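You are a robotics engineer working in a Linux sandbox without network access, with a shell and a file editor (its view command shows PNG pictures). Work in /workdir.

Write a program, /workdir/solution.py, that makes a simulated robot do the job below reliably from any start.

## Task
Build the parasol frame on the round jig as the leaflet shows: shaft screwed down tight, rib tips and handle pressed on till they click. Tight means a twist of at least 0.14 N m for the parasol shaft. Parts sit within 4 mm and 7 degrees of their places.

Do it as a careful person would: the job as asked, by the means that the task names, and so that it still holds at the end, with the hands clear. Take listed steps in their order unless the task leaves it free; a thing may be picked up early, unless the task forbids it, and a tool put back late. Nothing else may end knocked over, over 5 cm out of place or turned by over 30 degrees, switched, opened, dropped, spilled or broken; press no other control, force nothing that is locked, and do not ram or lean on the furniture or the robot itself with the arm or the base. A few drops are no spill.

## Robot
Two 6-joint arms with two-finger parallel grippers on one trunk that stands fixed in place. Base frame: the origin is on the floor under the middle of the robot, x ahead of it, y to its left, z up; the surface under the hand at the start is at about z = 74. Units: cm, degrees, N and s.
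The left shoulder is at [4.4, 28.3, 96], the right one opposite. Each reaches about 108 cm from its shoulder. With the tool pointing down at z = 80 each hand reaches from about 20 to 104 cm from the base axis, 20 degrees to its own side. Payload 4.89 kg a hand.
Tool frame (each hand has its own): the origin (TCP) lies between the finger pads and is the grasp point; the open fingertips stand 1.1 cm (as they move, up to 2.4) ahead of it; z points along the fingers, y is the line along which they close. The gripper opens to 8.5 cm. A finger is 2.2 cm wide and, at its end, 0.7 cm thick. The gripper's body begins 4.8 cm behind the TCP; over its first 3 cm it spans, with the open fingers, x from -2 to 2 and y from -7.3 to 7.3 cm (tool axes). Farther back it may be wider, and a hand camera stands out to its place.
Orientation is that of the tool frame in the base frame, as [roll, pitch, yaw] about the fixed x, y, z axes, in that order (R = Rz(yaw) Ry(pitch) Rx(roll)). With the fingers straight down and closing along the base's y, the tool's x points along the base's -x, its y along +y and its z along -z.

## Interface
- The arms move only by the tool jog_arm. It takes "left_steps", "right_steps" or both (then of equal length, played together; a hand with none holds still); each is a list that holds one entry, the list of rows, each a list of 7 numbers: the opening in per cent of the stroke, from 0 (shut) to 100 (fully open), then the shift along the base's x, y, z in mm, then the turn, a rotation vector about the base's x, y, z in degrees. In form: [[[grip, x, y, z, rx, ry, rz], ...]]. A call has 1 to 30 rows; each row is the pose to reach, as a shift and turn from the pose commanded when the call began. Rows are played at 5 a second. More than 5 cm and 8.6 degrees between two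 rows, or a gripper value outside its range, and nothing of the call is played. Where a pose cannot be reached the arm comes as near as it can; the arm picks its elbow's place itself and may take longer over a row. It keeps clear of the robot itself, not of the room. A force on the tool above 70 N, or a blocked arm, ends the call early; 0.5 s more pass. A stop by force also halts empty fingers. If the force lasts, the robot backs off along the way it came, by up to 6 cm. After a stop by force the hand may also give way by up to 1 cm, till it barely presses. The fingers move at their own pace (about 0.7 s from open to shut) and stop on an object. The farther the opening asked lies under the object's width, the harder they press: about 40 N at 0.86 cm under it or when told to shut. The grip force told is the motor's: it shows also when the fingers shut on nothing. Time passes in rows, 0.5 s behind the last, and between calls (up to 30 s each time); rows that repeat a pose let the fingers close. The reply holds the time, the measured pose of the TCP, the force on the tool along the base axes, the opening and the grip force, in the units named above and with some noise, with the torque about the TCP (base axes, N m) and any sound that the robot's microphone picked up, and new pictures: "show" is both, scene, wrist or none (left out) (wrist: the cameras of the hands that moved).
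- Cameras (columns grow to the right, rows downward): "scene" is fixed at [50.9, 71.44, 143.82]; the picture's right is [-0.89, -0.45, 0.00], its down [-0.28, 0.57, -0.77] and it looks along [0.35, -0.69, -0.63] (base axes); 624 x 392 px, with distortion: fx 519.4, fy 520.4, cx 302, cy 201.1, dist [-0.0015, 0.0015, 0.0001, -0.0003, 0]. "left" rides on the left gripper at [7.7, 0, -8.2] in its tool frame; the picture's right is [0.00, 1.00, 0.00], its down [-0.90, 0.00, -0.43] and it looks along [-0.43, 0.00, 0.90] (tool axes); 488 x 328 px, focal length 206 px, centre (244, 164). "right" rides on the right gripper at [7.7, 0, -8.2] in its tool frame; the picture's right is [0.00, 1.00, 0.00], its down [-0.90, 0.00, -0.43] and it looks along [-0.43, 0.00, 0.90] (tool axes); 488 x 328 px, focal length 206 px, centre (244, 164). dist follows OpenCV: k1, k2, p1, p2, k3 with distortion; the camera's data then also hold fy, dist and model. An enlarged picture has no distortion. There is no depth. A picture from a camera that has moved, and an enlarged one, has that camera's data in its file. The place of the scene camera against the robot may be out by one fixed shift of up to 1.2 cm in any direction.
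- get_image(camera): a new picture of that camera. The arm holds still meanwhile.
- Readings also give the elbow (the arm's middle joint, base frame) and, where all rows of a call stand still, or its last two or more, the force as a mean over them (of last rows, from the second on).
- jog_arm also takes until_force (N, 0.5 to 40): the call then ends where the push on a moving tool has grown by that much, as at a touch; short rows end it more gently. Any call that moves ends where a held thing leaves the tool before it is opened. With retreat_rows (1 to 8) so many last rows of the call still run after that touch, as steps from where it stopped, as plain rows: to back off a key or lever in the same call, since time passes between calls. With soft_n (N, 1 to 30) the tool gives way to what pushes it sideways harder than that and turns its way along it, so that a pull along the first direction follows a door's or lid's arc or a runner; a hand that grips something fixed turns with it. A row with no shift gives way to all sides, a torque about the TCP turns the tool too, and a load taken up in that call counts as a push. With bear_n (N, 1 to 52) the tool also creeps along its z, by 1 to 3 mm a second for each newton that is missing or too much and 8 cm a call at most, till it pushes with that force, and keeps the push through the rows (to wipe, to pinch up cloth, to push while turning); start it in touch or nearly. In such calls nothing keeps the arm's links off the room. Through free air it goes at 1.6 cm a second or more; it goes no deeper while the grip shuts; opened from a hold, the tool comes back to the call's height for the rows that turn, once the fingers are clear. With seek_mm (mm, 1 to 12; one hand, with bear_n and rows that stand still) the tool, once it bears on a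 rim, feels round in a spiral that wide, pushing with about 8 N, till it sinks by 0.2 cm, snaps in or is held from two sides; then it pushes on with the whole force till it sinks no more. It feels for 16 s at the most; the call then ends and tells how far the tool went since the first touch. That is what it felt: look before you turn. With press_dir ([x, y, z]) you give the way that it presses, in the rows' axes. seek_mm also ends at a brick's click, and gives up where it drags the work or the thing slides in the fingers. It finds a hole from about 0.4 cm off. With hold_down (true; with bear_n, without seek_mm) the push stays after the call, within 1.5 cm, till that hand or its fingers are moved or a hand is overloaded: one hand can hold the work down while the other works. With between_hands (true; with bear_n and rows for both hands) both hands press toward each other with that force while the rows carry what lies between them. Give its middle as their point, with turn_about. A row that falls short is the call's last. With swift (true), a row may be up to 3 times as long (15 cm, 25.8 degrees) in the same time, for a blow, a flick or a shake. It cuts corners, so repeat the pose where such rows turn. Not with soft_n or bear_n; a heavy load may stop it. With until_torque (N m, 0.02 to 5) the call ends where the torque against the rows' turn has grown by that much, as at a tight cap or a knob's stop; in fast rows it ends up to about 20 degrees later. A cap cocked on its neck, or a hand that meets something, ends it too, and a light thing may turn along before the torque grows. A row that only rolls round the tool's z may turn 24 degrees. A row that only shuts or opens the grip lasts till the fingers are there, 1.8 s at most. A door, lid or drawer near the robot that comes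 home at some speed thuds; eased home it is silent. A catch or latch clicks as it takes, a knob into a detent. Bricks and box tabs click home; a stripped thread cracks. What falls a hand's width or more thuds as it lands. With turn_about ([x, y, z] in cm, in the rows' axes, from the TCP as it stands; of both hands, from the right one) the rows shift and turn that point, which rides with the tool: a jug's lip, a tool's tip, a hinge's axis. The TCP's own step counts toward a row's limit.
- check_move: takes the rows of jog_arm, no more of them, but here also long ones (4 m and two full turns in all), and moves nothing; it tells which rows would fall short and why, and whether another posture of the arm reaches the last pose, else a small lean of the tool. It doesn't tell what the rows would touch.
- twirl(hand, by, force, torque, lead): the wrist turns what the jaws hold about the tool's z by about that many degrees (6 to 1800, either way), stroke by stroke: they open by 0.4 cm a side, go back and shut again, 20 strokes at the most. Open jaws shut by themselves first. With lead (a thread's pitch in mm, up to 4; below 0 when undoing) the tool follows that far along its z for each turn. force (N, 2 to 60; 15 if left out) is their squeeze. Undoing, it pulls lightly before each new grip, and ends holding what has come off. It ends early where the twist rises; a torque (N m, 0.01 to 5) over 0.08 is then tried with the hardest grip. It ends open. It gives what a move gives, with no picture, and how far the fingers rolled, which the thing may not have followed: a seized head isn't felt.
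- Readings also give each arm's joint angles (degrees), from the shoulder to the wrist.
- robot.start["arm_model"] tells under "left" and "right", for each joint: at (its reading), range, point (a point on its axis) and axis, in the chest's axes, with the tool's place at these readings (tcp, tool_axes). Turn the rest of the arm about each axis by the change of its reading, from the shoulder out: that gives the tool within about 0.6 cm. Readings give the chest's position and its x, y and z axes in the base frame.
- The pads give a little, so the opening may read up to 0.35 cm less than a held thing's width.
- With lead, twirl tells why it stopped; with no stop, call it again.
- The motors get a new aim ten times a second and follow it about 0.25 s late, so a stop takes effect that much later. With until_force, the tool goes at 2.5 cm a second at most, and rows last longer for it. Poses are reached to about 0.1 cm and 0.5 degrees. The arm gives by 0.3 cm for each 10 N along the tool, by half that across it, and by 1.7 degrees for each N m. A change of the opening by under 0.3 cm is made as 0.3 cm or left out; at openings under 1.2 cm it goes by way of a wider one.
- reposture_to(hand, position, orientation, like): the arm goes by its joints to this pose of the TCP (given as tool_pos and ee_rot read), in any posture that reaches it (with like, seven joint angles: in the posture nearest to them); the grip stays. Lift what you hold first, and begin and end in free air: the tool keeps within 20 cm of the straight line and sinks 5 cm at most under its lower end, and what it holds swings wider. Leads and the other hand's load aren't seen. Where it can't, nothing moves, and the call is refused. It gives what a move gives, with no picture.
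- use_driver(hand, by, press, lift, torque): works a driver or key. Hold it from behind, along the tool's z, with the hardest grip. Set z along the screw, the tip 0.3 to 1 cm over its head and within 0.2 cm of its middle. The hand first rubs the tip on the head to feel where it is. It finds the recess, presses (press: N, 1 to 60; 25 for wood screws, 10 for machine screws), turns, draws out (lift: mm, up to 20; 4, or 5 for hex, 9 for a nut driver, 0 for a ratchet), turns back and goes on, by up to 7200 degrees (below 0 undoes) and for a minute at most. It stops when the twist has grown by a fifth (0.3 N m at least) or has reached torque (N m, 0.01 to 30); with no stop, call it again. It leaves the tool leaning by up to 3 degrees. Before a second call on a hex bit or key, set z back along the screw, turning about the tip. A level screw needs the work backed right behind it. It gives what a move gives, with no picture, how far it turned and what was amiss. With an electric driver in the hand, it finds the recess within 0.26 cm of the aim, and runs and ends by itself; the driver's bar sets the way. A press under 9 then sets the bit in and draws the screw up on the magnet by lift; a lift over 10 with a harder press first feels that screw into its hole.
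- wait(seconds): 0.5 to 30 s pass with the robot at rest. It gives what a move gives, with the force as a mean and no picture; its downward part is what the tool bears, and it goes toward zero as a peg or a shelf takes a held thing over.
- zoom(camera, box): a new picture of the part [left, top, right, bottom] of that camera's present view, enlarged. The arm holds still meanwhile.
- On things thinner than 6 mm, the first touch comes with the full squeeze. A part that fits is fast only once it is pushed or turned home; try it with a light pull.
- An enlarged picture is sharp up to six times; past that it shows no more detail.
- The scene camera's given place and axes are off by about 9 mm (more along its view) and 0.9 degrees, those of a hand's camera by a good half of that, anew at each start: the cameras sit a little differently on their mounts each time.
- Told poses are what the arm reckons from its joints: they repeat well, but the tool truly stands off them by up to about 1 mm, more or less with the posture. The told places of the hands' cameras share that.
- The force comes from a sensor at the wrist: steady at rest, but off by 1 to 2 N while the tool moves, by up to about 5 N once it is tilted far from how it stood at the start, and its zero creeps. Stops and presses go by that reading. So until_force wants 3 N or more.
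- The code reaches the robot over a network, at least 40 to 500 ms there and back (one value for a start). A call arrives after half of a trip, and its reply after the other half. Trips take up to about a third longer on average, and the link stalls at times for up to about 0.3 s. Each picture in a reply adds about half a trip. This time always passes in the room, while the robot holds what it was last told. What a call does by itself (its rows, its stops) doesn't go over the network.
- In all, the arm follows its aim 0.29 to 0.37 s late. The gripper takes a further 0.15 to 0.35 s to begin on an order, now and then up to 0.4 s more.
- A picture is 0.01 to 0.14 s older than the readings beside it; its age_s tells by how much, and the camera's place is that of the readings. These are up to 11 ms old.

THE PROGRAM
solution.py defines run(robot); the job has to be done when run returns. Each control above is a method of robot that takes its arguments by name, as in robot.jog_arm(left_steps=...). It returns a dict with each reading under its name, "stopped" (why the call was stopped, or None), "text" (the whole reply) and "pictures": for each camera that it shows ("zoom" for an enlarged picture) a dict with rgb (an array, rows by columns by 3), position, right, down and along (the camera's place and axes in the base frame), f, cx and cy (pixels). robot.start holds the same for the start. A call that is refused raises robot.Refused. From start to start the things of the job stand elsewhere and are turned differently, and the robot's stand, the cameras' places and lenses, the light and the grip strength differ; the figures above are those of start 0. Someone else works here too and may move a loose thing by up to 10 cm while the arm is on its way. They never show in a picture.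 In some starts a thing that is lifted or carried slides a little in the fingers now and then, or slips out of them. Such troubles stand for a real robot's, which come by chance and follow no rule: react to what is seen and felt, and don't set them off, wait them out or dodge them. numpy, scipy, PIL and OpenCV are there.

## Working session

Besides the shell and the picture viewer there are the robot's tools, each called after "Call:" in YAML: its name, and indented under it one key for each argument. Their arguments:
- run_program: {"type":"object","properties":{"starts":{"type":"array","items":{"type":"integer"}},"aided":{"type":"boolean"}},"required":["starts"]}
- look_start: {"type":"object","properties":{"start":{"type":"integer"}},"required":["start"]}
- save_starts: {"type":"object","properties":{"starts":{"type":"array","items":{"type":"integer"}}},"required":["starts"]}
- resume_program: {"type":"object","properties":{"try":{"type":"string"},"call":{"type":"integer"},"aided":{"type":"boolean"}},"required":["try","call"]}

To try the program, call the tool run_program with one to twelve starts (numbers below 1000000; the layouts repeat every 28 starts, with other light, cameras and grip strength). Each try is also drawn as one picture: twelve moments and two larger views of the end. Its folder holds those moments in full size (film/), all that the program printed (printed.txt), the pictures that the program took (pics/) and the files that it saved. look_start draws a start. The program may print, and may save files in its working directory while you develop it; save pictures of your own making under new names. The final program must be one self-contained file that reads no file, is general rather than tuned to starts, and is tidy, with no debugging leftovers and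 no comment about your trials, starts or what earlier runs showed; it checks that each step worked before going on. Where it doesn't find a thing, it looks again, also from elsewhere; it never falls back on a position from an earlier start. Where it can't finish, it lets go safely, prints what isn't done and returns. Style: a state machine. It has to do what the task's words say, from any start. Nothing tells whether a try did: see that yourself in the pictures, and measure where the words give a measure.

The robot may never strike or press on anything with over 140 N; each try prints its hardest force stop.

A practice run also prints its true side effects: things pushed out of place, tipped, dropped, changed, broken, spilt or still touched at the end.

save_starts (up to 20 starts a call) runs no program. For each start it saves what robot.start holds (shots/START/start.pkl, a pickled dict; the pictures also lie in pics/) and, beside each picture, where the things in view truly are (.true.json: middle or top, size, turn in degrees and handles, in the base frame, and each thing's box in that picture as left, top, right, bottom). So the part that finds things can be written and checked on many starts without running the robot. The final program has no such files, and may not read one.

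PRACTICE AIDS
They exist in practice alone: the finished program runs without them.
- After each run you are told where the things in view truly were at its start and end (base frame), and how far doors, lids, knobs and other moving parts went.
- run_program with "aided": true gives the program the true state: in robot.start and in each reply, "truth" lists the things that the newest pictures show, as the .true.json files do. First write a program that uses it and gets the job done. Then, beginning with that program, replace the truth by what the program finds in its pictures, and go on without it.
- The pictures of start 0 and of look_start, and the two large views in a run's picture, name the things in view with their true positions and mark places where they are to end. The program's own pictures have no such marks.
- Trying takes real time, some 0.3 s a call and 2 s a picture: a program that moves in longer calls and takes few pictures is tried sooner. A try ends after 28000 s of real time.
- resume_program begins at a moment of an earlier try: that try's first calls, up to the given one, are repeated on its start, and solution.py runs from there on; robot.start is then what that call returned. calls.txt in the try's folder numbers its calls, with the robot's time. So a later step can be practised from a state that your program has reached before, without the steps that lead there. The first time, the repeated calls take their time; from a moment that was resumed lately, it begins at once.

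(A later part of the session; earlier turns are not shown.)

Call:
run_program:
  starts: [54,55,77,78,80,81,82,83,98,99,100,101]

```text
start 54: the program ran to its end; ended at 2694 s after 979 calls; force stops 0; side effects: none; picture: runs/030_start54/film.png
truly, at the start (base frame, cm): red crown middle [82.3, -33.1, 76.8], turned 53.0 degrees; parasol rib middle [86.8, 27.5, 78.2], turned -14.0 degrees; parasol rib middle [86.0, 24.5, 78.2], turned -14.0 degrees; parasol rib middle [85.3, 21.5, 78.2], turned -14.0 degrees; parasol rib middle [84.5, 18.5, 78.2], turned -14.0 degrees; parasol rib middle [83.7, 15.5, 78.2], turned -14.0 degrees; parasol rib middle [83.0, 12.5, 78.2], turned -14.0 degrees; keeper disc middle [78.7, -17.6, 74.4], turned -177.0 degrees; red runner middle [104.1, -29.4, 75.6], turned 91.0 degrees; red rib tip middle [72.5, -32.6, 75.2], turned -85.0 degrees; red rib tip middle [72.7, -35.7, 75.2], turned -85.0 degrees; red rib tip middle [73.0, -38.8, 75.2], turned -85.0 degrees; red rib tip middle [73.2, -41.9, 75.2], turned -85.0 degrees; red rib tip middle [73.5, -45.0, 75.2], turned -85.0 degrees; red rib tip middle [73.7, -48.1, 75.2], turned -85.0 degrees; parasol shaft middle [94.8, -42.9, 81.9], turned -91.0 degrees
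truly, at the end (base frame, cm): red crown middle [87.2, -4.0, 78.4], turned 90.0 degrees; parasol rib middle [78.7, 0.9, 80.7], turned 150.0 degrees; parasol rib middle [95.7, -8.9, 80.7], turned -30.0 degrees; parasol rib middle [78.7, -8.9, 80.7], turned -150.0 degrees; parasol rib middle [87.2, 5.8, 80.7], turned 91.0 degrees; parasol rib middle [95.7, 0.9, 80.7], turned 30.0 degrees; parasol rib middle [87.2, -13.8, 80.7], turned -90.0 degrees; keeper disc middle [87.2, -4.0, 79.5], turned 95.0 degrees; red runner middle [87.2, -4.0, 85.5], turned -179.0 degrees; red rib tip middle [87.2, -22.6, 82.8], turned -180.0 degrees; red rib tip middle [103.3, 5.3, 82.8], turned -72.0 degrees; red rib tip middle [103.3, -13.3, 82.8], turned -108.0 degrees; red rib tip middle [87.1, 14.5, 82.8], turned -5.0 degrees; red rib tip middle [71.2, -13.3, 82.7], turned 120.0 degrees; red rib tip middle [71.1, 5.2, 82.7], turned -107.0 degrees; parasol shaft middle [87.2, -4.0, 87.4], turned -85.0 degrees
PICK: the crown is not where it was seen
The parasol frame is built.
t 2693.8 calls 979 cpu 221 MB 418

start 55: the program ran to its end; ended at 2693 s after 1047 calls; force stops 0; side effects: none; picture: runs/030_start55/film.png
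truly, at the start (base frame, cm): red crown middle [91.5, -35.2, 76.5], turned 145.0 degrees; parasol rib middle [87.3, 29.6, 78.2], turned -8.0 degrees; parasol rib middle [86.9, 26.5, 78.2], turned -8.0 degrees; parasol rib middle [86.5, 23.4, 78.2], turned -8.0 degrees; parasol rib middle [86.0, 20.4, 78.2], turned -8.0 degrees; parasol rib middle [85.6, 17.3, 78.2], turned -8.0 degrees; parasol rib middle [85.2, 14.2, 78.2], turned -8.0 degrees; keeper disc middle [97.8, -45.2, 74.4], turned 80.0 degrees; red runner middle [69.7, -22.9, 75.6], turned -85.0 degrees; red rib tip middle [68.5, -36.8, 75.2], turned -99.0 degrees; red rib tip middle [68.1, -39.8, 75.2], turned -99.0 degrees; red rib tip middle [67.6, -42.9, 75.2], turned -99.0 degrees; red rib tip middle [67.1, -45.9, 75.2], turned -99.0 degrees; red rib tip middle [66.6, -49.0, 75.2], turned -99.0 degrees; red rib tip middle [66.2, -52.1, 75.2], turned -99.0 degrees; parasol shaft middle [87.9, -51.1, 81.9], turned -90.0 degrees
truly, at the end (base frame, cm): red crown middle [82.2, -14.0, 78.4], turned 150.0 degrees; parasol rib middle [73.8, -18.9, 80.7], turned -150.0 degrees; parasol rib middle [90.7, -18.9, 80.7], turned -30.0 degrees; parasol rib middle [82.2, -4.2, 80.7], turned 91.0 degrees; parasol rib middle [82.2, -23.8, 80.7], turned -90.0 degrees; parasol rib middle [90.7, -9.0, 80.7], turned 30.0 degrees; parasol rib middle [73.7, -9.1, 80.7], turned 150.0 degrees; keeper disc middle [82.2, -13.9, 79.5], turned 174.0 degrees; red runner middle [82.2, -14.0, 85.5], turned -81.0 degrees; red rib tip middle [98.2, -4.6, 82.8], turned 32.0 degrees; red rib tip middle [98.3, -23.3, 82.8], turned -120.0 degrees; red rib tip middle [82.2, -32.5, 82.8], turned -147.0 degrees; red rib tip middle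 [66.1, -4.8, 82.8], turned 72.0 degrees; red rib tip middle [66.2, -23.2, 82.7], turned 119.0 degrees; red rib tip middle [82.1, 4.6, 82.8], turned 1.0 degrees; parasol shaft middle [82.2, -14.0, 87.4], turned -28.0 degrees
HOVER: the right arm stopped on its way: stopped in row 9 (right hand): the held thing left the tool; the commanded pose is now the measured one
INSERT: the right arm stopped on its way: stopped in row 20 (right hand): the held thing left the tool; the commanded pose is now the measured one
SET_DOWN: the right arm stopped on its way: stopped in row 14 (right hand): the held thing left the tool; the commanded pose is now the measured one
The parasol frame is built.
t 2692.9 calls 1047 cpu 224 MB 341

start 77: the program ran to its end; ended at 2271 s after 865 calls; force stops 0; side effects: none; picture: runs/030_start77/film.png
truly, at the start (base frame, cm): red crown middle [88.9, -26.8, 76.8], turned -22.0 degrees; parasol rib middle [76.7, 27.5, 78.2], turned -3.0 degrees; parasol rib middle [76.6, 24.4, 78.2], turned -3.0 degrees; parasol rib middle [76.4, 21.3, 78.2], turned -3.0 degrees; parasol rib middle [76.2, 18.2, 78.2], turned -3.0 degrees; parasol rib middle [76.0, 15.1, 78.2], turned -3.0 degrees; parasol rib middle [75.8, 12.0, 78.2], turned -3.0 degrees; keeper disc middle [68.9, -21.8, 74.4], turned 111.0 degrees; red runner middle [67.7, -12.2, 75.6], turned 31.0 degrees; red rib tip middle [65.7, -33.5, 75.2], turned -82.0 degrees; red rib tip middle [66.1, -36.6, 75.2], turned -82.0 degrees; red rib tip middle [66.6, -39.7, 75.2], turned -82.0 degrees; red rib tip middle [67.0, -42.7, 75.2], turned -82.0 degrees; red rib tip middle [67.5, -45.8, 75.2], turned -82.0 degrees; red rib tip middle [67.9, -48.9, 75.2],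 turned -82.0 degrees; parasol shaft middle [96.8, -46.8, 81.9], turned -53.0 degrees
truly, at the end (base frame, cm): red crown middle [82.2, -9.0, 78.4], turned -30.0 degrees; parasol rib middle [73.8, -13.9, 80.7], turned -150.0 degrees; parasol rib middle [82.2, 0.8, 80.7], turned 91.0 degrees; parasol rib middle [90.7, -13.9, 80.7], turned -30.0 degrees; parasol rib middle [90.7, -4.0, 80.7], turned 30.0 degrees; parasol rib middle [73.7, -4.1, 80.7], turned 151.0 degrees; parasol rib middle [82.2, -18.8, 80.7], turned -90.0 degrees; keeper disc middle [82.2, -8.9, 79.5], turned 106.0 degrees; red runner middle [82.3, -9.1, 85.5], turned 172.0 degrees; red rib tip middle [66.1, 0.2, 82.7], turned 61.0 degrees; red rib tip middle [82.3, -27.5, 82.8], turned -180.0 degrees; red rib tip middle [82.1, 9.6, 82.8], turned 1.0 degrees; red rib tip middle [98.3, -18.2, 82.8], turned -114.0 degrees; red rib tip middle [98.2, 0.4, 82.8], turned -47.0 degrees; red rib tip middle [66.2, -18.3, 82.7], turned 120.0 degrees; parasol shaft middle [82.2, -9.0, 87.4], turned -85.0 degrees
The parasol frame is built.
t 2271.2 calls 865 cpu 173 MB 274

start 78: the program ran to its end; ended at 2294 s after 898 calls; force stops 0; side effects: none; picture: runs/030_start78/film.png
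truly, at the start (base frame, cm): red crown middle [103.6, -32.9, 76.8], turned 88.0 degrees; parasol rib middle [78.9, 28.1, 78.2], turned 18.0 degrees; parasol rib middle [79.9, 25.1, 78.2], turned 18.0 degrees; parasol rib middle [80.9, 22.2, 78.2], turned 18.0 degrees; parasol rib middle [81.8, 19.2, 78.2], turned 18.0 degrees; parasol rib middle [82.8, 16.3, 78.2], turned 18.0 degrees; parasol rib middle [83.7, 13.3, 78.2], turned 18.0 degrees; keeper disc middle [72.4, -18.4, 74.4], turned 136.0 degrees; red runner middle [97.0, -43.3, 75.6], turned 140.0 degrees; red rib tip middle [70.1, -28.8, 75.2], turned -101.0 degrees; red rib tip middle [69.5, -31.8, 75.2], turned -101.0 degrees; red rib tip middle [68.9, -34.9, 75.2], turned -101.0 degrees; red rib tip middle [68.3, -37.9, 75.2], turned -101.0 degrees; red rib tip middle [67.7, -41.0, 75.2], turned -101.0 degrees; red rib tip middle [67.1, -44.0, 75.2], turned -101.0 degrees; parasol shaft middle [79.3, -42.4, 81.9], turned -88.0 degrees
truly, at the end (base frame, cm): red crown middle [82.2, -4.0, 78.4], turned -150.0 degrees; parasol rib middle [73.7, -8.9, 80.7], turned -150.0 degrees; parasol rib middle [82.2, 5.8, 80.7], turned 90.0 degrees; parasol rib middle [90.7, -8.9, 80.7], turned -30.0 degrees; parasol rib middle [73.8, 0.9, 80.7], turned 150.0 degrees; parasol rib middle [82.2, -13.8, 80.7], turned -90.0 degrees; parasol rib middle [90.7, 0.9, 80.7], turned 30.0 degrees; keeper disc middle [82.2, -4.0, 79.5], turned 79.0 degrees; red runner middle [82.3, -4.1, 85.5], turned -105.0 degrees; red rib tip middle [98.3, -13.3, 82.8], turned -114.0 degrees; red rib tip middle [82.2, 14.5, 82.8], turned -5.0 degrees; red rib tip middle [66.2, -13.3, 82.7], turned 120.0 degrees; red rib tip middle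 [82.2, -22.6, 82.8], turned -179.0 degrees; red rib tip middle [98.3, 5.3, 82.8], turned -65.0 degrees; red rib tip middle [66.2, 5.3, 82.7], turned 60.0 degrees; parasol shaft middle [82.2, -4.0, 87.4], turned -75.0 degrees
The parasol frame is built.
t 2294.0 calls 898 cpu 151 MB 277

start 80: the program ran to its end; ended at 2259 s after 840 calls; force stops 0; side effects: none; picture: runs/030_start80/film.png
truly, at the start (base frame, cm): red crown middle [78.1, -23.5, 76.8], turned 60.0 degrees; parasol rib middle [81.0, 27.1, 78.2], turned 4.0 degrees; parasol rib middle [81.2, 24.0, 78.2], turned 4.0 degrees; parasol rib middle [81.5, 20.9, 78.2], turned 4.0 degrees; parasol rib middle [81.7, 17.8, 78.2], turned 4.0 degrees; parasol rib middle [81.9, 14.7, 78.2], turned 4.0 degrees; parasol rib middle [82.2, 11.6, 78.2], turned 4.0 degrees; keeper disc middle [92.7, -26.8, 74.4], turned -70.0 degrees; red runner middle [86.5, -18.6, 75.6], turned -166.0 degrees; red rib tip middle [72.3, -33.3, 75.2], turned -88.0 degrees; red rib tip middle [72.4, -36.4, 75.2], turned -88.0 degrees; red rib tip middle [72.5, -39.5, 75.2], turned -88.0 degrees; red rib tip middle [72.6, -42.6, 75.2], turned -88.0 degrees; red rib tip middle [72.6, -45.7, 75.2], turned -88.0 degrees; red rib tip middle [72.7, -48.8, 75.2], turned -88.0 degrees; parasol shaft middle [102.4, -41.5, 81.9], turned -124.0 degrees
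truly, at the end (base frame, cm): red crown middle [87.2, -4.0, 78.4], turned -30.0 degrees; parasol rib middle [78.8, -8.9, 80.7], turned -150.0 degrees; parasol rib middle [87.2, 5.8, 80.7], turned 90.0 degrees; parasol rib middle [95.7, 0.9, 80.7], turned 30.0 degrees; parasol rib middle [95.7, -8.9, 80.7], turned -30.0 degrees; parasol rib middle [78.7, 0.8, 80.7], turned 150.0 degrees; parasol rib middle [87.2, -13.8, 80.7], turned -90.0 degrees; keeper disc middle [87.2, -3.9, 79.5], turned -73.0 degrees; red runner middle [87.3, -4.0, 85.5], turned -97.0 degrees; red rib tip middle [103.2, 5.4, 82.8], turned -54.0 degrees; red rib tip middle [103.3, -13.3, 82.8], turned -108.0 degrees; red rib tip middle [87.2, 14.5, 82.8], turned -4.0 degrees; red rib tip middle [71.2, -13.3, 82.7], turned 120.0 degrees; red rib tip middle [87.3, -22.6, 82.8], turned -179.0 degrees; red rib tip middle [71.1, 5.1, 82.7], turned 92.0 degrees; parasol shaft middle [87.2, -4.0, 87.4], turned -57.0 degrees
The parasol frame is built.
t 2258.9 calls 840 cpu 150 MB 272

start 81: the program ran to its end; ended at 1713 s after 669 calls; force stops 0; side effects: none; picture: runs/030_start81/film.png
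truly, at the start (base frame, cm): red crown middle [93.3, -27.6, 76.8], turned 59.0 degrees; parasol rib middle [84.4, 24.1, 78.2], turned 11.0 degrees; parasol rib middle [85.0, 21.0, 78.2], turned 11.0 degrees; parasol rib middle [85.6, 18.0, 78.2], turned 11.0 degrees; parasol rib middle [86.2, 15.0, 78.2], turned 11.0 degrees; parasol rib middle [86.8, 11.9, 78.2], turned 11.0 degrees; parasol rib middle [87.5, 8.9, 78.2], turned 11.0 degrees; keeper disc middle [70.4, -9.3, 74.4], turned 123.0 degrees; red runner middle [71.2, -20.8, 75.6], turned 110.0 degrees; red rib tip middle [71.7, -31.6, 75.2], turned -60.0 degrees; red rib tip middle [73.2, -34.3, 75.2], turned -60.0 degrees; red rib tip middle [74.8, -37.0, 75.2], turned -60.0 degrees; red rib tip middle [76.3, -39.6, 75.2], turned -60.0 degrees; red rib tip middle [77.9, -42.3, 75.2], turned -60.0 degrees; red rib tip middle [79.4, -45.0, 75.2], turned -60.0 degrees; parasol shaft middle [92.1, -50.8, 81.9], turned -67.0 degrees
truly, at the end (base frame, cm): red crown middle [87.2, -9.0, 78.4], turned 30.0 degrees; parasol rib middle [78.7, -14.0, 80.7], turned -150.0 degrees; parasol rib middle [87.3, 1.0, 80.7], turned 90.0 degrees; parasol rib middle [78.6, -4.1, 80.7], turned 150.0 degrees; parasol rib middle [100.4, -18.0, 78.5], turned 136.0 degrees; parasol rib middle [95.7, -4.1, 80.7], turned 30.0 degrees; parasol rib middle [87.3, -18.9, 80.7], turned -90.0 degrees; keeper disc middle [70.4, -9.3, 74.4], turned 123.0 degrees; red runner middle [71.2, -20.8, 75.6], turned 110.0 degrees; red rib tip middle [71.7, -31.6, 75.2], turned -60.0 degrees; red rib tip middle [73.2, -34.3, 75.2], turned -60.0 degrees; red rib tip middle [74.8, -37.0, 75.2], turned -60.0 degrees; red rib tip middle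 [76.3, -39.6, 75.2], turned -60.0 degrees; red rib tip middle [77.9, -42.3, 75.2], turned -60.0 degrees; red rib tip middle [79.4, -45.0, 75.2], turned -60.0 degrees; parasol shaft middle [92.1, -50.8, 81.9], turned -67.0 degrees
PLAN: a rib is not in sight
PICK: the fingers closed to 0.00 cm on the rib, which is 0.4 cm wide
PICK: the rib does not come free
PICK: the rib does not come free
PICK: the rib is not where it was seen
PICK: the rib does not come free
PICK: the rib is not where it was seen
PICK: the rib does not come free
Not done: rib, keeper disc, shaft, runner, handle, rib tip, rib tip, rib tip, rib tip, rib tip, rib tip, tightening the shaft
t 1713.2 calls 669 cpu 384 MB 485

start 82: the program ran to its end; ended at 2217 s after 882 calls; force stops 0; side effects: none; picture: runs/030_start82/film.png
truly, at the start (base frame, cm): red crown middle [82.3, -33.1, 76.8], turned 53.0 degrees; parasol rib middle [86.8, 27.5, 78.2], turned -14.0 degrees; parasol rib middle [86.0, 24.5, 78.2], turned -14.0 degrees; parasol rib middle [85.3, 21.5, 78.2], turned -14.0 degrees; parasol rib middle [84.5, 18.5, 78.2], turned -14.0 degrees; parasol rib middle [83.7, 15.5, 78.2], turned -14.0 degrees; parasol rib middle [83.0, 12.5, 78.2], turned -14.0 degrees; keeper disc middle [78.7, -17.6, 74.4], turned -177.0 degrees; red runner middle [104.1, -29.4, 75.6], turned 91.0 degrees; red rib tip middle [72.5, -32.6, 75.2], turned -85.0 degrees; red rib tip middle [72.7, -35.7, 75.2], turned -85.0 degrees; red rib tip middle [73.0, -38.8, 75.2], turned -85.0 degrees; red rib tip middle [73.2, -41.9, 75.2], turned -85.0 degrees; red rib tip middle [73.5, -45.0, 75.2], turned -85.0 degrees; red rib tip middle [73.7, -48.1, 75.2], turned -85.0 degrees; parasol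 shaft middle [94.8, -42.9, 81.9], turned -91.0 degrees
truly, at the end (base frame, cm): red crown middle [87.2, -4.0, 78.4], turned -90.0 degrees; parasol rib middle [78.7, 0.8, 80.7], turned 150.0 degrees; parasol rib middle [95.8, -8.9, 80.7], turned -30.0 degrees; parasol rib middle [78.7, -8.9, 80.7], turned -150.0 degrees; parasol rib middle [87.2, 5.8, 80.7], turned 90.0 degrees; parasol rib middle [95.7, 0.9, 80.7], turned 30.0 degrees; parasol rib middle [87.2, -13.8, 80.7], turned -90.0 degrees; keeper disc middle [87.3, -4.0, 79.5], turned 125.0 degrees; red runner middle [87.3, -4.0, 85.5], turned 69.0 degrees; red rib tip middle [103.3, 5.3, 82.8], turned -72.0 degrees; red rib tip middle [103.3, -13.3, 82.8], turned -108.0 degrees; red rib tip middle [87.2, -22.6, 82.8], turned -180.0 degrees; red rib tip middle [87.2, 14.5, 82.8], turned -5.0 degrees; red rib tip middle [71.2, 5.2, 82.7], turned -154.0 degrees; red rib tip middle [71.2, -13.3, 82.7], turned 120.0 degrees; parasol shaft middle [87.2, -4.0, 87.4], turned -41.0 degrees
INSERT: the right arm stopped on its way: stopped in row 2 (right hand): the held thing left the tool; the commanded pose is now the measured one
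The parasol frame is built.
t 2216.5 calls 882 cpu 188 MB 308

start 83: the program ran to its end; ended at 2633 s after 936 calls; force stops 0; side effects: none; picture: runs/030_start83/film.png
truly, at the start (base frame, cm): red crown middle [91.5, -35.2, 76.5], turned 145.0 degrees; parasol rib middle [87.3, 29.6, 78.2], turned -8.0 degrees; parasol rib middle [86.9, 26.5, 78.2], turned -8.0 degrees; parasol rib middle [86.5, 23.4, 78.2], turned -8.0 degrees; parasol rib middle [86.0, 20.4, 78.2], turned -8.0 degrees; parasol rib middle [85.6, 17.3, 78.2], turned -8.0 degrees; parasol rib middle [85.2, 14.2, 78.2], turned -8.0 degrees; keeper disc middle [97.8, -45.2, 74.4], turned 80.0 degrees; red runner middle [69.7, -22.9, 75.6], turned -85.0 degrees; red rib tip middle [68.5, -36.8, 75.2], turned -99.0 degrees; red rib tip middle [68.1, -39.8, 75.2], turned -99.0 degrees; red rib tip middle [67.6, -42.9, 75.2], turned -99.0 degrees; red rib tip middle [67.1, -45.9, 75.2], turned -99.0 degrees; red rib tip middle [66.6, -49.0, 75.2], turned -99.0 degrees; red rib tip middle [66.2, -52.1, 75.2], turned -99.0 degrees; parasol shaft middle [87.9, -51.1, 81.9], turned -90.0 degrees
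truly, at the end (base frame, cm): red crown middle [82.2, -14.0, 78.4], turned 90.0 degrees; parasol rib middle [73.8, -18.9, 80.7], turned -150.0 degrees; parasol rib middle [90.7, -18.9, 80.7], turned -30.0 degrees; parasol rib middle [82.2, -4.2, 80.7], turned 90.0 degrees; parasol rib middle [82.2, -23.8, 80.7], turned -90.0 degrees; parasol rib middle [90.7, -9.1, 80.7], turned 30.0 degrees; parasol rib middle [73.7, -9.1, 80.7], turned 151.0 degrees; keeper disc middle [82.2, -14.0, 79.5], turned -129.0 degrees; red runner middle [82.3, -14.0, 85.5], turned -95.0 degrees; red rib tip middle [98.3, -23.3, 82.8], turned -120.0 degrees; red rib tip middle [98.3, -4.6, 82.8], turned -48.0 degrees; red rib tip middle [66.2, -4.8, 82.7], turned 71.0 degrees; red rib tip middle [82.1, -32.5, 82.8], turned -180.0 degrees; red rib tip middle [82.1, 4.6, 82.8], turned 1.0 degrees; red rib tip middle [66.2, -23.3, 82.7], turned 120.0 degrees; parasol shaft middle [82.2, -14.0, 87.4], turned 140.0 degrees
HOVER: the right arm stopped on its way: stopped in row 2 (right hand): the held thing left the tool; the commanded pose is now the measured one
INSERT: the rib does not go in
The parasol frame is built.
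t 2633.0 calls 936 cpu 198 MB 325

start 98: the program ran to its end; ended at 2279 s after 863 calls; force stops 0; side effects: none; picture: runs/030_start98/film.png
truly, at the start (base frame, cm): red crown middle [76.1, -31.2, 76.8], turned -73.0 degrees; parasol rib middle [87.9, 16.5, 78.2], turned -7.0 degrees; parasol rib middle [87.5, 13.4, 78.2], turned -7.0 degrees; parasol rib middle [87.1, 10.4, 78.2], turned -7.0 degrees; parasol rib middle [86.7, 7.3, 78.2], turned -7.0 degrees; parasol rib middle [86.3, 4.2, 78.2], turned -7.0 degrees; parasol rib middle [85.9, 1.1, 78.2], turned -7.0 degrees; keeper disc middle [88.3, -53.0, 74.4], turned -180.0 degrees; red runner middle [68.2, -26.4, 75.6], turned 117.0 degrees; red rib tip middle [72.8, -43.5, 75.2], turned -89.0 degrees; red rib tip middle [72.9, -46.6, 75.2], turned -89.0 degrees; red rib tip middle [72.9, -49.7, 75.2], turned -89.0 degrees; red rib tip middle [73.0, -52.8, 75.2], turned -89.0 degrees; red rib tip middle [73.1, -55.9, 75.2], turned -89.0 degrees; red rib tip middle [73.1, -59.0, 75.2], turned -89.0 degrees; parasol shaft middle [89.5, -43.3, 81.9], turned -127.0 degrees
truly, at the end (base frame, cm): red crown middle [87.2, -14.0, 78.4], turned 150.0 degrees; parasol rib middle [87.2, -4.2, 80.7], turned 90.0 degrees; parasol rib middle [95.7, -9.0, 80.7], turned 30.0 degrees; parasol rib middle [87.2, -23.8, 80.7], turned -90.0 degrees; parasol rib middle [78.8, -18.9, 80.7], turned -150.0 degrees; parasol rib middle [95.7, -18.9, 80.7], turned -30.0 degrees; parasol rib middle [78.8, -9.1, 80.7], turned 150.0 degrees; keeper disc middle [87.3, -14.0, 79.5], turned -120.0 degrees; red runner middle [87.2, -14.0, 85.5], turned 109.0 degrees; red rib tip middle [87.2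, -32.5, 82.8], turned -180.0 degrees; red rib tip middle [87.2, 4.6, 82.8], turned -5.0 degrees; red rib tip middle [103.2, -4.6, 82.8], turned -127.0 degrees; red rib tip middle [103.3, -23.3, 82.8], turned -107.0 degrees; red rib tip middle [71.2, -23.3, 82.7], turned 120.0 degrees; red rib tip middle [71.1, -4.8, 82.7], turned 61.0 degrees; parasol shaft middle [87.2, -14.0, 87.4], turned 66.0 degrees
The parasol frame is built.
t 2278.3 calls 863 cpu 175 MB 273

start 99: the program ran to its end; ended at 2845 s after 1058 calls; force stops 0; side effects: none; picture: runs/030_start99/film.png
truly, at the start (base frame, cm): red crown middle [81.7, -29.3, 76.8], turned -106.0 degrees; parasol rib middle [75.7, 31.9, 78.2], turned 23.0 degrees; parasol rib middle [76.9, 29.0, 78.2], turned 23.0 degrees; parasol rib middle [78.1, 26.1, 78.2], turned 23.0 degrees; parasol rib middle [79.3, 23.3, 78.2], turned 23.0 degrees; parasol rib middle [80.5, 20.4, 78.2], turned 23.0 degrees; parasol rib middle [81.7, 17.5, 78.2], turned 23.0 degrees; keeper disc middle [68.8, -21.3, 74.4], turned -126.0 degrees; red runner middle [100.1, -43.6, 75.6], turned 13.0 degrees; red rib tip middle [66.1, -32.1, 75.2], turned -74.0 degrees; red rib tip middle [67.0, -35.1, 75.2], turned -74.0 degrees; red rib tip middle [67.8, -38.1, 75.2], turned -74.0 degrees; red rib tip middle [68.7, -41.0, 75.2], turned -74.0 degrees; red rib tip middle [69.5, -44.0, 75.2], turned -74.0 degrees; red rib tip middle [70.4, -47.0, 75.2], turned -74.0 degrees; parasol shaft middle [84.6, -50.1, 81.9], turned -81.0 degrees
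truly, at the end (base frame, cm): red crown middle [82.2, -9.0, 78.4], turned -30.0 degrees; parasol rib middle [73.8, -13.9, 80.7], turned -150.0 degrees; parasol rib middle [82.2, 0.8, 80.7], turned 90.0 degrees; parasol rib middle [73.8, -4.1, 80.7], turned 150.0 degrees; parasol rib middle [90.7, -4.1, 80.7], turned 30.0 degrees; parasol rib middle [90.7, -13.9, 80.7], turned -30.0 degrees; parasol rib middle [82.2, -18.8, 80.7], turned -90.0 degrees; keeper disc middle [82.2, -8.9, 79.5], turned 94.0 degrees; red runner middle [82.3, -9.0, 85.5], turned 140.0 degrees; red rib tip middle [66.2, 0.2, 82.7], turned 60.0 degrees; red rib tip middle [98.3, -18.2, 82.8], turned -114.0 degrees; red rib tip middle [98.3, 0.4, 82.8], turned -72.0 degrees; red rib tip middle [82.3, -27.5, 82.8], turned -32.0 degrees; red rib tip middle [66.2, -18.3, 82.7], turned 120.0 degrees; red rib tip middle [82.2, 9.6, 82.8], turned 1.0 degrees; parasol shaft middle [82.2, -9.0, 87.4], turned 4.0 degrees
SCREW: the shaft turns without seating
INSERT: the right arm stopped on its way: stopped in row 8 (right hand): the held thing left the tool; the commanded pose is now the measured one
The parasol frame is built.
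t 2845.2 calls 1058 cpu 188 MB 310

start 100: the program ran to its end; ended at 2148 s after 816 calls; force stops 0; side effects: none; picture: runs/030_start100/film.png
truly, at the start (base frame, cm): red crown middle [80.4, -13.1, 76.8], turned 23.0 degrees; parasol rib middle [74.9, 34.1, 78.2], turned 25.0 degrees; parasol rib middle [76.2, 31.3, 78.2], turned 25.0 degrees; parasol rib middle [77.5, 28.5, 78.2], turned 25.0 degrees; parasol rib middle [78.8, 25.6, 78.2], turned 25.0 degrees; parasol rib middle [80.1, 22.8, 78.2], turned 25.0 degrees; parasol rib middle [81.4, 20.0, 78.2], turned 25.0 degrees; keeper disc middle [109.4, -27.3, 74.4], turned -60.0 degrees; red runner middle [78.2, -19.5, 75.6], turned -108.0 degrees; red rib tip middle [76.9, -27.0, 75.2], turned -89.0 degrees; red rib tip middle [77.0, -30.1, 75.2], turned -89.0 degrees; red rib tip middle [77.0, -33.2, 75.2], turned -89.0 degrees; red rib tip middle [77.1, -36.3, 75.2], turned -89.0 degrees; red rib tip middle [77.1, -39.4, 75.2], turned -89.0 degrees; red rib tip middle [77.1, -42.5, 75.2], turned -89.0 degrees; parasol shaft middle [97.8, -25.7, 81.9], turned -53.0 degrees
truly, at the end (base frame, cm): red crown middle [82.2, 1.0, 78.4], turned -150.0 degrees; parasol rib middle [73.8, -3.9, 80.7], turned -150.0 degrees; parasol rib middle [82.2, 10.8, 80.7], turned 90.0 degrees; parasol rib middle [73.7, 5.8, 80.7], turned 150.0 degrees; parasol rib middle [90.7, 5.9, 80.7], turned 30.0 degrees; parasol rib middle [90.7, -3.9, 80.7], turned -30.0 degrees; parasol rib middle [82.2, -8.8, 80.7], turned -90.0 degrees; keeper disc middle [82.3, 1.0, 79.5], turned -22.0 degrees; red runner middle [82.3, 1.0, 85.5], turned -173.0 degrees; red rib tip middle [82.1, 19.5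, 82.8], turned -5.0 degrees; red rib tip middle [98.3, -8.3, 82.8], turned -114.0 degrees; red rib tip middle [82.2, -17.6, 82.8], turned 180.0 degrees; red rib tip middle [98.3, 10.3, 82.8], turned -65.0 degrees; red rib tip middle [66.2, -8.3, 82.7], turned 120.0 degrees; red rib tip middle [66.1, 10.1, 82.7], turned 60.0 degrees; parasol shaft middle [82.2, 1.0, 87.4], turned -71.0 degrees
The parasol frame is built.
t 2148.1 calls 816 cpu 147 MB 276

start 101: the program ran to its end; ended at 2438 s after 967 calls; force stops 0; side effects: none; picture: runs/030_start101/film.png
truly, at the start (base frame, cm): red crown middle [81.1, -21.9, 76.8], turned -124.0 degrees; parasol rib middle [93.3, 34.0, 78.2], turned -36.0 degrees; parasol rib middle [91.4, 31.5, 78.2], turned -36.0 degrees; parasol rib middle [89.6, 29.0, 78.2], turned -36.0 degrees; parasol rib middle [87.8, 26.5, 78.2], turned -36.0 degrees; parasol rib middle [86.0, 23.9, 78.2], turned -36.0 degrees; parasol rib middle [84.1, 21.4, 78.2], turned -36.0 degrees; keeper disc middle [69.0, -12.8, 74.4], turned -14.0 degrees; red runner middle [80.4, -30.1, 75.6], turned 153.0 degrees; red rib tip middle [71.1, -29.7, 75.2], turned -78.0 degrees; red rib tip middle [71.8, -32.7, 75.2], turned -78.0 degrees; red rib tip middle [72.5, -35.8, 75.2], turned -78.0 degrees; red rib tip middle [73.1, -38.8, 75.2], turned -78.0 degrees; red rib tip middle [73.8, -41.8, 75.2], turned -78.0 degrees; red rib tip middle [74.4, -44.9, 75.2], turned -78.0 degrees; parasol shaft middle [89.4, -43.4, 81.9], turned -87.0 degrees
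truly, at the end (base frame, cm): red crown middle [82.2, -4.0, 78.4], turned 30.0 degrees; parasol rib middle [82.2, 5.8, 80.7], turned 91.0 degrees; parasol rib middle [73.8, 0.9, 80.7], turned 151.0 degrees; parasol rib middle [73.8, -8.9, 80.7], turned -149.0 degrees; parasol rib middle [90.7, -8.9, 80.7], turned -30.0 degrees; parasol rib middle [82.2, -13.8, 80.7], turned -90.0 degrees; parasol rib middle [90.8, 0.9, 80.7], turned 30.0 degrees; keeper disc middle [82.2, -4.0, 79.5], turned -172.0 degrees; red runner middle [82.3, -4.0, 85.5], turned 164.0 degrees; red rib tip middle [98.3, -13.3, 82.8], turned -114.0 degrees; red rib tip middle [98.3, 5.3, 82.8], turned -65.0 degrees; red rib tip middle [82.1, 14.6, 82.8], turned -4.0 degrees; red rib tip middle [82.2, -22.5, 82.8], turned -179.0 degrees; red rib tip middle [66.2, -13.4, 82.7], turned 120.0 degrees; red rib tip middle [66.2, 5.3, 82.7], turned 60.0 degrees; parasol shaft middle [82.2, -4.0, 87.4], turned 77.0 degrees
INSERT: the rib does not go in
The parasol frame is built.
t 2438.2 calls 967 cpu 214 MB 322
```

```bash
cd /workdir && ls runs | tail -15 && wc -l src/*.py && ls runs/030_start81 | head -20 && cat runs/030_start81/printed.txt | tail -60
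```

```text
028_start76
028_start79
029_start124
030_start100
030_start101
030_start54
030_start55
030_start77
030_start78
030_start80
030_start81
030_start82
030_start83
030_start98
030_start99
   213 src/a_geometry.py
    98 src/b_robot_model.py
    49 src/c_colours.py
   178 src/d_parts.py
   205 src/e_vision.py
   247 src/f_finding.py
   355 src/g_motion.py
    89 src/h_survey.py
   239 src/i_planning.py
   380 src/j_handling.py
   379 src/k_job.py
  2432 total
calls.txt
film
film.png
img0.bin
img1.bin
img2.bin
log.pkl
pics
printed.txt
solution.py
trace.txt
PLAN: a rib is not in sight
PICK: the fingers closed to 0.00 cm on the rib, which is 0.4 cm wide
PICK: the rib does not come free
PICK: the rib does not come free
PICK: the rib is not where it was seen
PICK: the rib does not come free
PICK: the rib is not where it was seen
PICK: the rib does not come free
Not done: rib, keeper disc, shaft, runner, handle, rib tip, rib tip, rib tip, rib tip, rib tip, rib tip, tightening the shaft
t 1713.2 calls 669 cpu 384 MB 485
```

```bash
cd /workdir && cat src/k_job.py
```

```text
# ---------------------------------------------------------------- the job

MOST_STEPS = 600
SETBACKS_PER_PART = 8
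MEETING_X = 77.0


class State(Enum):
    ORIENT = auto()
    SURVEY = auto()
    MAKE_ROOM = auto()
    PLAN = auto()
    PICK = auto()
    SET_DOWN = auto()
    OFFER = auto()
    HOVER = auto()
    INSERT = auto()
    PRESS = auto()
    CHECK = auto()
    SCREW = auto()
    TURN = auto()
    CLEAR = auto()
    NUDGE = auto()
    RECOVER = auto()
    INSPECT = auto()
    FINISH = auto()


class Job:
    """The state machine: each state is a method that does one step and returns the next state."""

    def __init__(self, robot):
        self.cell = Cell(robot)
        self.jig = Seat(JIG)
        self.crown = Seat(CROWN, self.jig, FORKS[0] @ shift(z=1.6), 1.8, swivel=2, seek=0.4)
        self.ribs = [Seat(RIB, self.jig, fork @ shift(RIB_PIN[0] + 0.1, 0, RIB_PIN[1]), 1.2, spacing=(0.1, 0.055, 0))
                     for fork in FORKS]
        self.shaft = Seat(SHAFT, self.crown, shift(z=4.3), 1.3, short=0.45)
        self.steps = [[self.crown], self.ribs, [Seat(KEEPER, self.crown, shift(z=3.4), 2.2)], [self.shaft],
                      [Seat(RUNNER, self.shaft, shift(z=4), 11)],
                      [Seat(HANDLE, self.shaft, shift(z=12.6), 2.4, short=0.3, push=60)],
                      [Seat(TIP, rib, RIB_END, SPIGOT, short=0.72, push=35) for rib in self.ribs]]
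        self.roomy, self.tight, self.setbacks = False, False, 0
        self.viewpoints = []
        self.leg = self.part = self.lost_at = None

    def run(self):
        state = State.ORIENT
        for _ in range(MOST_STEPS):
            if state is State.FINISH:
                break
            try:
                state = getattr(self, state.name.lower())()
            except (Trouble, self.cell.robot.Refused) as trouble:
                print(f"{state.name}: {trouble}")
                self.setbacks += 1
                state = State.RECOVER if self.setbacks < SETBACKS_PER_PART else State.FINISH
        self.finish()

    @property
    def fitted(self):
        return [seat.part for step in self.steps for seat in step if seat.part]

    @property
    def empty_seats(self):
        """The empty seats of the first unfinished step, the farthest first."""
        seats = next((empty for step in self.steps if (empty := [seat for seat in step if not seat.part])), [])
        return sorted(seats, key=lambda seat: -apply(seat.pose, seat.kind.middle)[0])

    @property
    def loose(self):
        """The parts for the empty seats."""
        kinds = {seat.kind for seat in self.empty_seats}
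        return [thing for thing in self.cell.things if thing.kind in kinds and thing not in self.fitted]

    def orient(self):
        self.jig.part = orient(self.cell, min(3 * self.setbacks, 8))
        return State.SURVEY

    def survey(self):
        self.viewpoints = survey(self.cell, self.jig.part, self.fitted, self.viewpoints, self.empty_seats, self.lost_at)
        for rib in self.ribs:
            if rib.part and rib.part not in self.cell.things:
                self.part, rib.part = rib.part, None
        for seat, part in itertools.product(self.empty_seats, self.loose):
            if seat.holds(part.pose, self.cell.clicks):
                self.accept(seat, part)
        if self.roomy:
            return State.PLAN
        for kind, count in INVENTORY.items():
            if sum(thing.kind is kind for thing in self.cell.things) < count and self.setbacks < 3:
                raise Trouble(f"a {kind.name} is not in sight")
        return State.MAKE_ROOM

    def accept(self, seat, part):
        part.pose = seat.pose @ turn(Z, heading((inv(seat.pose) @ part.pose)[:3, 0]))
        seat.part, self.setbacks = part, 0

    def make_room(self):
        """The leaflet may stand so close that the far rib tips cannot be put on; it is then slid back a little."""
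        ends = [self.jig.part.pose @ rib.offset @ RIB_END @ shift(z=SPIGOT) for rib in self.ribs]
        tips = np.vstack([carried(TIP, end) for end in ends])
        self.roomy = True
        for leaflet in (thing for thing in self.cell.things if thing.kind is LEAFLET):
            if gaps(leaflet.solids, tips[:, :3], tips[:, 3]).min() < 1.6 and push_back(self.cell, leaflet):
                return State.SURVEY
        return State.PLAN

    def whereabouts(self, part):
        ways = [seat.place.way_out for seat in self.empty_seats if seat.guides(part.pose)]
        ways += [PASSING_WAY for arm in self.cell.arms if arm.load is part]
        return Place(part.pose, ways[0] if ways else free_way(self.cell, part), part)

    def plan(self):
        """Chooses the next part, and the arm and grasp for its next leg. Parts that lie on others go first."""
        cell = self.cell
        if self.shaft.part and not self.tight:
            return State.SCREW
        if not self.empty_seats:
            return State.FINISH
        kind, starts, goals = self.empty_seats[0].kind, [], [seat.place for seat in self.empty_seats]
        if not cell.holder:
            if len(self.loose) < (len(goals) if self.setbacks < 2 else 1):
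                raise Trouble(f"a {kind.name} is not in sight")
            strays = [part for part in self.loose if part.stray]
            starts = [self.whereabouts(part) for part in strays[:1] or self.loose]
        if cell.holder and self.part.kind is not kind:
            self.leg = None
        elif kind is not RIB:
            between = stopovers(cell, starts[0].owner if starts else self.part)
            legs = (Planner(cell, kind, starts, between, [goal]).first_leg for goal in goals)
            self.leg = next(filter(None, legs), None)
        elif starts:
            self.leg = self.plan_rib(starts, goals)
        else:
            self.leg = Planner(cell, RIB, [], [], goals).first_leg
            if self.leg is None:
                return State.OFFER
        if self.leg or cell.holder and self.plan_rest():
            return self.delivery() if cell.holder else State.PICK
        if starts and not plan_lift(cell, starts):
            self.part = starts[0].owner
            return State.CLEAR
        if starts and kind is TIP and origin(goals[0].pose)[0] > self.jig.part.middle[0] + 5:
            return State.TURN
        raise Trouble(f"no grasp brings the {kind.name} to its place")

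    def plan_rib(self, starts, goals):
        """A hard seat may be reached by way of an easy one. A rib that reaches none is lifted to be passed on."""
        cell = self.cell
        start, goal = hardest_pair(cell, starts, goals)
        between = [place._replace(cost=ELBOW_ROOM - room_left(place, starts, start)) for place in goals]
        spares = [Place(rib.part.pose, owner=rib.part) for rib in self.ribs if rib.part and not start.owner.stray]
        spares = [spare._replace(cost=2 * Planner(cell, RIB, [start], [], [spare]).cost) for spare in spares]
        return Planner(cell, RIB, [start] + spares, between, [goal]).first_leg or plan_lift(cell, [start])

    def replan(self):
        self.setbacks += 0.25
        return State.PLAN if self.setbacks < SETBACKS_PER_PART else State.FINISH

    def delivery(self):
        owner = self.leg.end.owner
        return State.SET_DOWN if owner is None else State.HOVER if isinstance(owner, Seat) else State.OFFER

    def pick(self):
        """Looks at the part once more from close by, takes it and lifts it."""
        arm, grasp, start, _ = self.leg
        self.part = part = start.owner
        arm.other.park()
        arm.opening = grasp.station.width + PLAY
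        arm.travel(start.pose @ grasp.pose @ shift(z=-APPROACH))
        part.pose = start.pose
        if not arm.other.load:
            view = arm.picture(close_up(part, apply(start.pose, origin(grasp.station.pose)), 7))
            guess = match(part.kind, start.pose, RESTING, [view], self.cell.scenery(part), drift=0)
            if guess.support < 0.5:
                raise Trouble(f"the {part.kind.name} is not where it was seen")
            part.pose = guess.pose
            if not within(guess.pose @ grasp.pose, start.pose @ grasp.pose, 0.5, 8):
                return self.replan()
        take(arm, part, grasp, part.pose @ grasp.pose)
        part.stray = False
        for rib in self.ribs:
            rib.part = None if rib.part is part else rib.part
        if arm.other.load:
            let_go(arm.other)
        draw_out(arm, start.way_out)
        return self.delivery()

    def set_down(self):
        """Lowers the held part till it touches the table, and lets go."""
        arm, _, _, end = self.leg
        arm.other.park()
        arm.travel(frame(end.way_out) @ end.pose @ inv(arm.hold))
        check_hold(arm)
        target = end.pose @ inv(arm.hold)
        if not arm.line(shift(z=0.6) @ target, step=0.45, until_force=TOUCH + 1):
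            arm.line(shift(z=-0.6) @ target, step=0.08, until_force=TOUCH)
        check_hold(arm)
        self.part.pose[2, 3] = end.pose[2, 3]
        let_go(arm)
        return State.RECOVER if self.part.stray else State.PLAN

    def offer(self):
        """Holds a rib out to the other hand, which can bring it to its seat."""
        arm = self.cell.holder
        _, y, level = origin(self.jig.part.pose)
        plan_offer(arm, [MEETING_X, y / 2, level + 14], [seat.place for seat in self.empty_seats])
        arm.other.park()
        arm.park()
        inspect_hold(arm)
        self.part.stray = True
        return self.replan()

    def hover(self):
        """Stops well above the seat with a long part, whose end sinks far if it slides, and looks at it there."""
        arm, _, _, end = self.leg
        planned = arm.hold
        above = frame(end.way_out + HOVER_HEIGHT * Z) @ end.pose @ inv(planned)
        arm.other.park()
        if self.part.kind.radius > HOVER_HEIGHT and not within(arm.pose, above, HOVER_HEIGHT + 1, 20):
            if (way := arm.way_to(above)) is not None:
                arm.follow(way)
                inspect_hold(arm)
        return State.INSERT if same_hold(arm.hold, planned) else self.replan()

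    def align(self, arm, seat, trust):
        """Measures, with both hand cameras, how the part sits in the fingers and how the things that take it stand."""
        part, is_rib = arm.load, arm.load.kind is RIB
        marks = list(dict.fromkeys(mark.part for mark in (self.jig, self.crown, seat.base) if mark.part))
        points = close_up(part, origin(part.pose), 9 if is_rib else 4)
        points = np.vstack([points - depth * seat.axis for depth in (0, 1.5, 0 if is_rib else 3.5)])
        own = arm.picture(points)
        ray = unit(points.mean(0) - origin(own.pose))
        avoid = [ray, 0.7 * np.cross(ray, arm.pose[:3, 1]), 0.6 * seat.axis, is_rib * part.pose[:3, 0]]
        arm_when_in = moved(frame(-seat.place.way_out), arm.solids)
        other = arm.other.watch(points, self.cell.scenery(part, *marks) + grown(arm.solids, 0.15), avoid, arm_when_in)
        measure_hold(arm, [own, other], marks, trust)

    def insert(self):
        """Brings the part before its seat and leads it in, trying a little aside if it catches."""
        arm, _, _, end = self.leg
        seat = end.owner
        spin, planned = inv(seat.pose) @ seat.kind.spun_like(seat.pose, end.pose), arm.hold
        arm.other.park()
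        arm.travel(frame(end.way_out) @ end.pose @ inv(arm.hold))
        for attempt in range(7):
            check_hold(arm)
            if attempt % 3 == 0:
                self.align(arm, seat, 0.04 if attempt % 2 == 0 else -0.04)
                if not same_hold(arm.hold, planned):
                    return self.replan()
            target = seat.trial(attempt, int(self.setbacks)) @ spin @ inv(arm.hold)
            arm.settle(frame(end.way_out) @ target)
            self.cell.clicks = 0
            if feel_in(arm, seat, target):
                return State.PRESS if seat.push else State.CHECK
            draw_out(arm, end.way_out - seat.height(self.part.pose) * seat.axis)
        self.cell.mishaps.append(target)
        raise Trouble(f"the {seat.kind.name} does not go in")

    def look(self):
        """Views of the part from where both hands are."""
        points = close_up(self.part, origin(self.part.pose), 15)
        return [arm.picture(points) for arm in self.cell.arms]

    def press(self):
        """Presses the part on. If no click is heard, it is let go only if it is seen to be home."""
        arm, _, _, end = self.leg
        outside = origin(arm.pose) + end.way_out
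        press_home(arm, end.owner)
        if not self.cell.clicks:
            check_hold(arm)
            try:
                measure_hold(arm, self.look(), trust=0)
                if not end.owner.holds(self.part.pose, False):
                    raise Trouble(f"the {self.part.kind.name} has not clicked")
            except Trouble:
                draw_out(arm, outside - origin(arm.pose))
                raise
        return State.CHECK

    def check(self):
        """Lets go and sees that the part stays in its seat. After the last rib, all are looked over."""
        arm, seat, part = self.leg.arm, self.leg.end.owner, self.part
        let_go(arm)
        guess = Guess(part.kind, part.pose, (0.3, 0.3, 0.3, 1.5, 1.5, 1.5), around=self.cell.scenery(part))
        refine([guess], self.look(), 0.5, drift=0.08)
        if guess.support < 0.45 or not seat.holds(guess.pose, self.cell.clicks):
            raise Trouble(f"the {part.kind.name} is not seen in its place")
        part.pose = guess.pose
        self.accept(seat, part)
        return State.SURVEY if seat in self.ribs and all(rib.part for rib in self.ribs) else State.PLAN

    def screw(self):
        run_down(self.cell, self.shaft.part)
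        felt = tighten(self.cell, self.shaft.part)
        if felt < NEEDED_TWIST + 0.03:
            raise Trouble(f"the shaft took a twist of only {felt:.2f} N m")
        self.tight = True
        return State.PLAN

    def turn(self):
        """Brings a rib whose end is out of reach round to the side."""
        turn_frame(self.cell, self.shaft.part, [self.jig.part] + self.fitted)
        self.setbacks += 1
        return self.replan()

    def clear(self):
        """Has a loose part set aside if that is what keeps the hands from the next one."""
        others = [thing for thing in self.cell.things if thing.kind.stations and thing not in [self.part, *self.fitted]]
        others.sort(key=lambda other: norm(other.middle - self.part.middle))
        legs = (plan_aside(self.cell, self.whereabouts(other), self.whereabouts(self.part)) for other in others[:4])
        self.leg = next(filter(None, legs), None)
        if self.leg is None:
            return State.NUDGE
        self.setbacks += 0.25
        return State.PICK

    def nudge(self):
        """Pushes a part that the fingers cannot get round, and looks for it anew."""
        if not push_free(self.cell, self.part):
            raise Trouble(f"no hand reaches the {self.part.kind.name}")
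        self.setbacks += 0.5
        return State.RECOVER if self.setbacks < SETBACKS_PER_PART else State.FINISH

    def recover(self):
        """Gets the hands free. A part that is not held any more has fallen, and is looked for."""
        if self.part and self.part not in self.fitted:
            self.lost_at = self.part.middle
        for arm in self.cell.arms:
            arm.offer = None
            if arm.load and not arm.gripping:
                arm.load.pose = shift(z=self.cell.table[0][2] - arm.load.heights.min()) @ arm.load.pose
            if arm.gripping != bool(arm.load):
                arm.load = None
                arm.grip(arm.width + PLAY)
            back_off(arm)
        if self.cell.holder:
            return State.INSPECT
        return State.SURVEY if self.jig.part else State.ORIENT

    def inspect(self):
        """Finds how a part sits in the fingers after a setback. After several it is set down, to be taken anew."""
        if int(self.setbacks) == SETBACKS_PER_PART // 2 and self.plan_rest():
            return State.SET_DOWN
        inspect_hold(self.cell.holder)
        return State.PLAN

    def plan_rest(self):
        """Plans a leg that brings the held part to the bare table, at worst so that it topples there."""
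        for unsteady in ((), range(-165, 181, 2 * ROUND)):
            self.leg = Planner(self.cell, self.part.kind, [], [], stopovers(self.cell, self.part, unsteady)).first_leg
            if self.leg:
                self.part.stray = bool(unsteady)
                break
        return self.leg

    def put_away(self):
        """Sets down a part that is still held: on the bare table if it can, else on what is under it."""
        if arm := self.cell.holder:
            if self.plan_rest():
                return self.set_down()
            arm.line(shift(z=self.cell.table[0][2] - origin(arm.pose)[2]) @ arm.pose, step=0.45, until_force=TOUCH)
            let_go(arm)

    def finish(self):
        for step in (self.recover, self.put_away, self.cell.left.park, self.cell.right.park):
            try:
                step()
            except (Trouble, self.cell.robot.Refused) as trouble:
                print(trouble)
        missing = [seat.kind.name for step in self.steps for seat in step if not seat.part]
        missing += [] if self.tight else ["tightening the shaft"]
        print("Not done: " + ", ".join(missing) if missing else "The parasol frame is built.")


def run(robot):
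    Job(robot).run()
```

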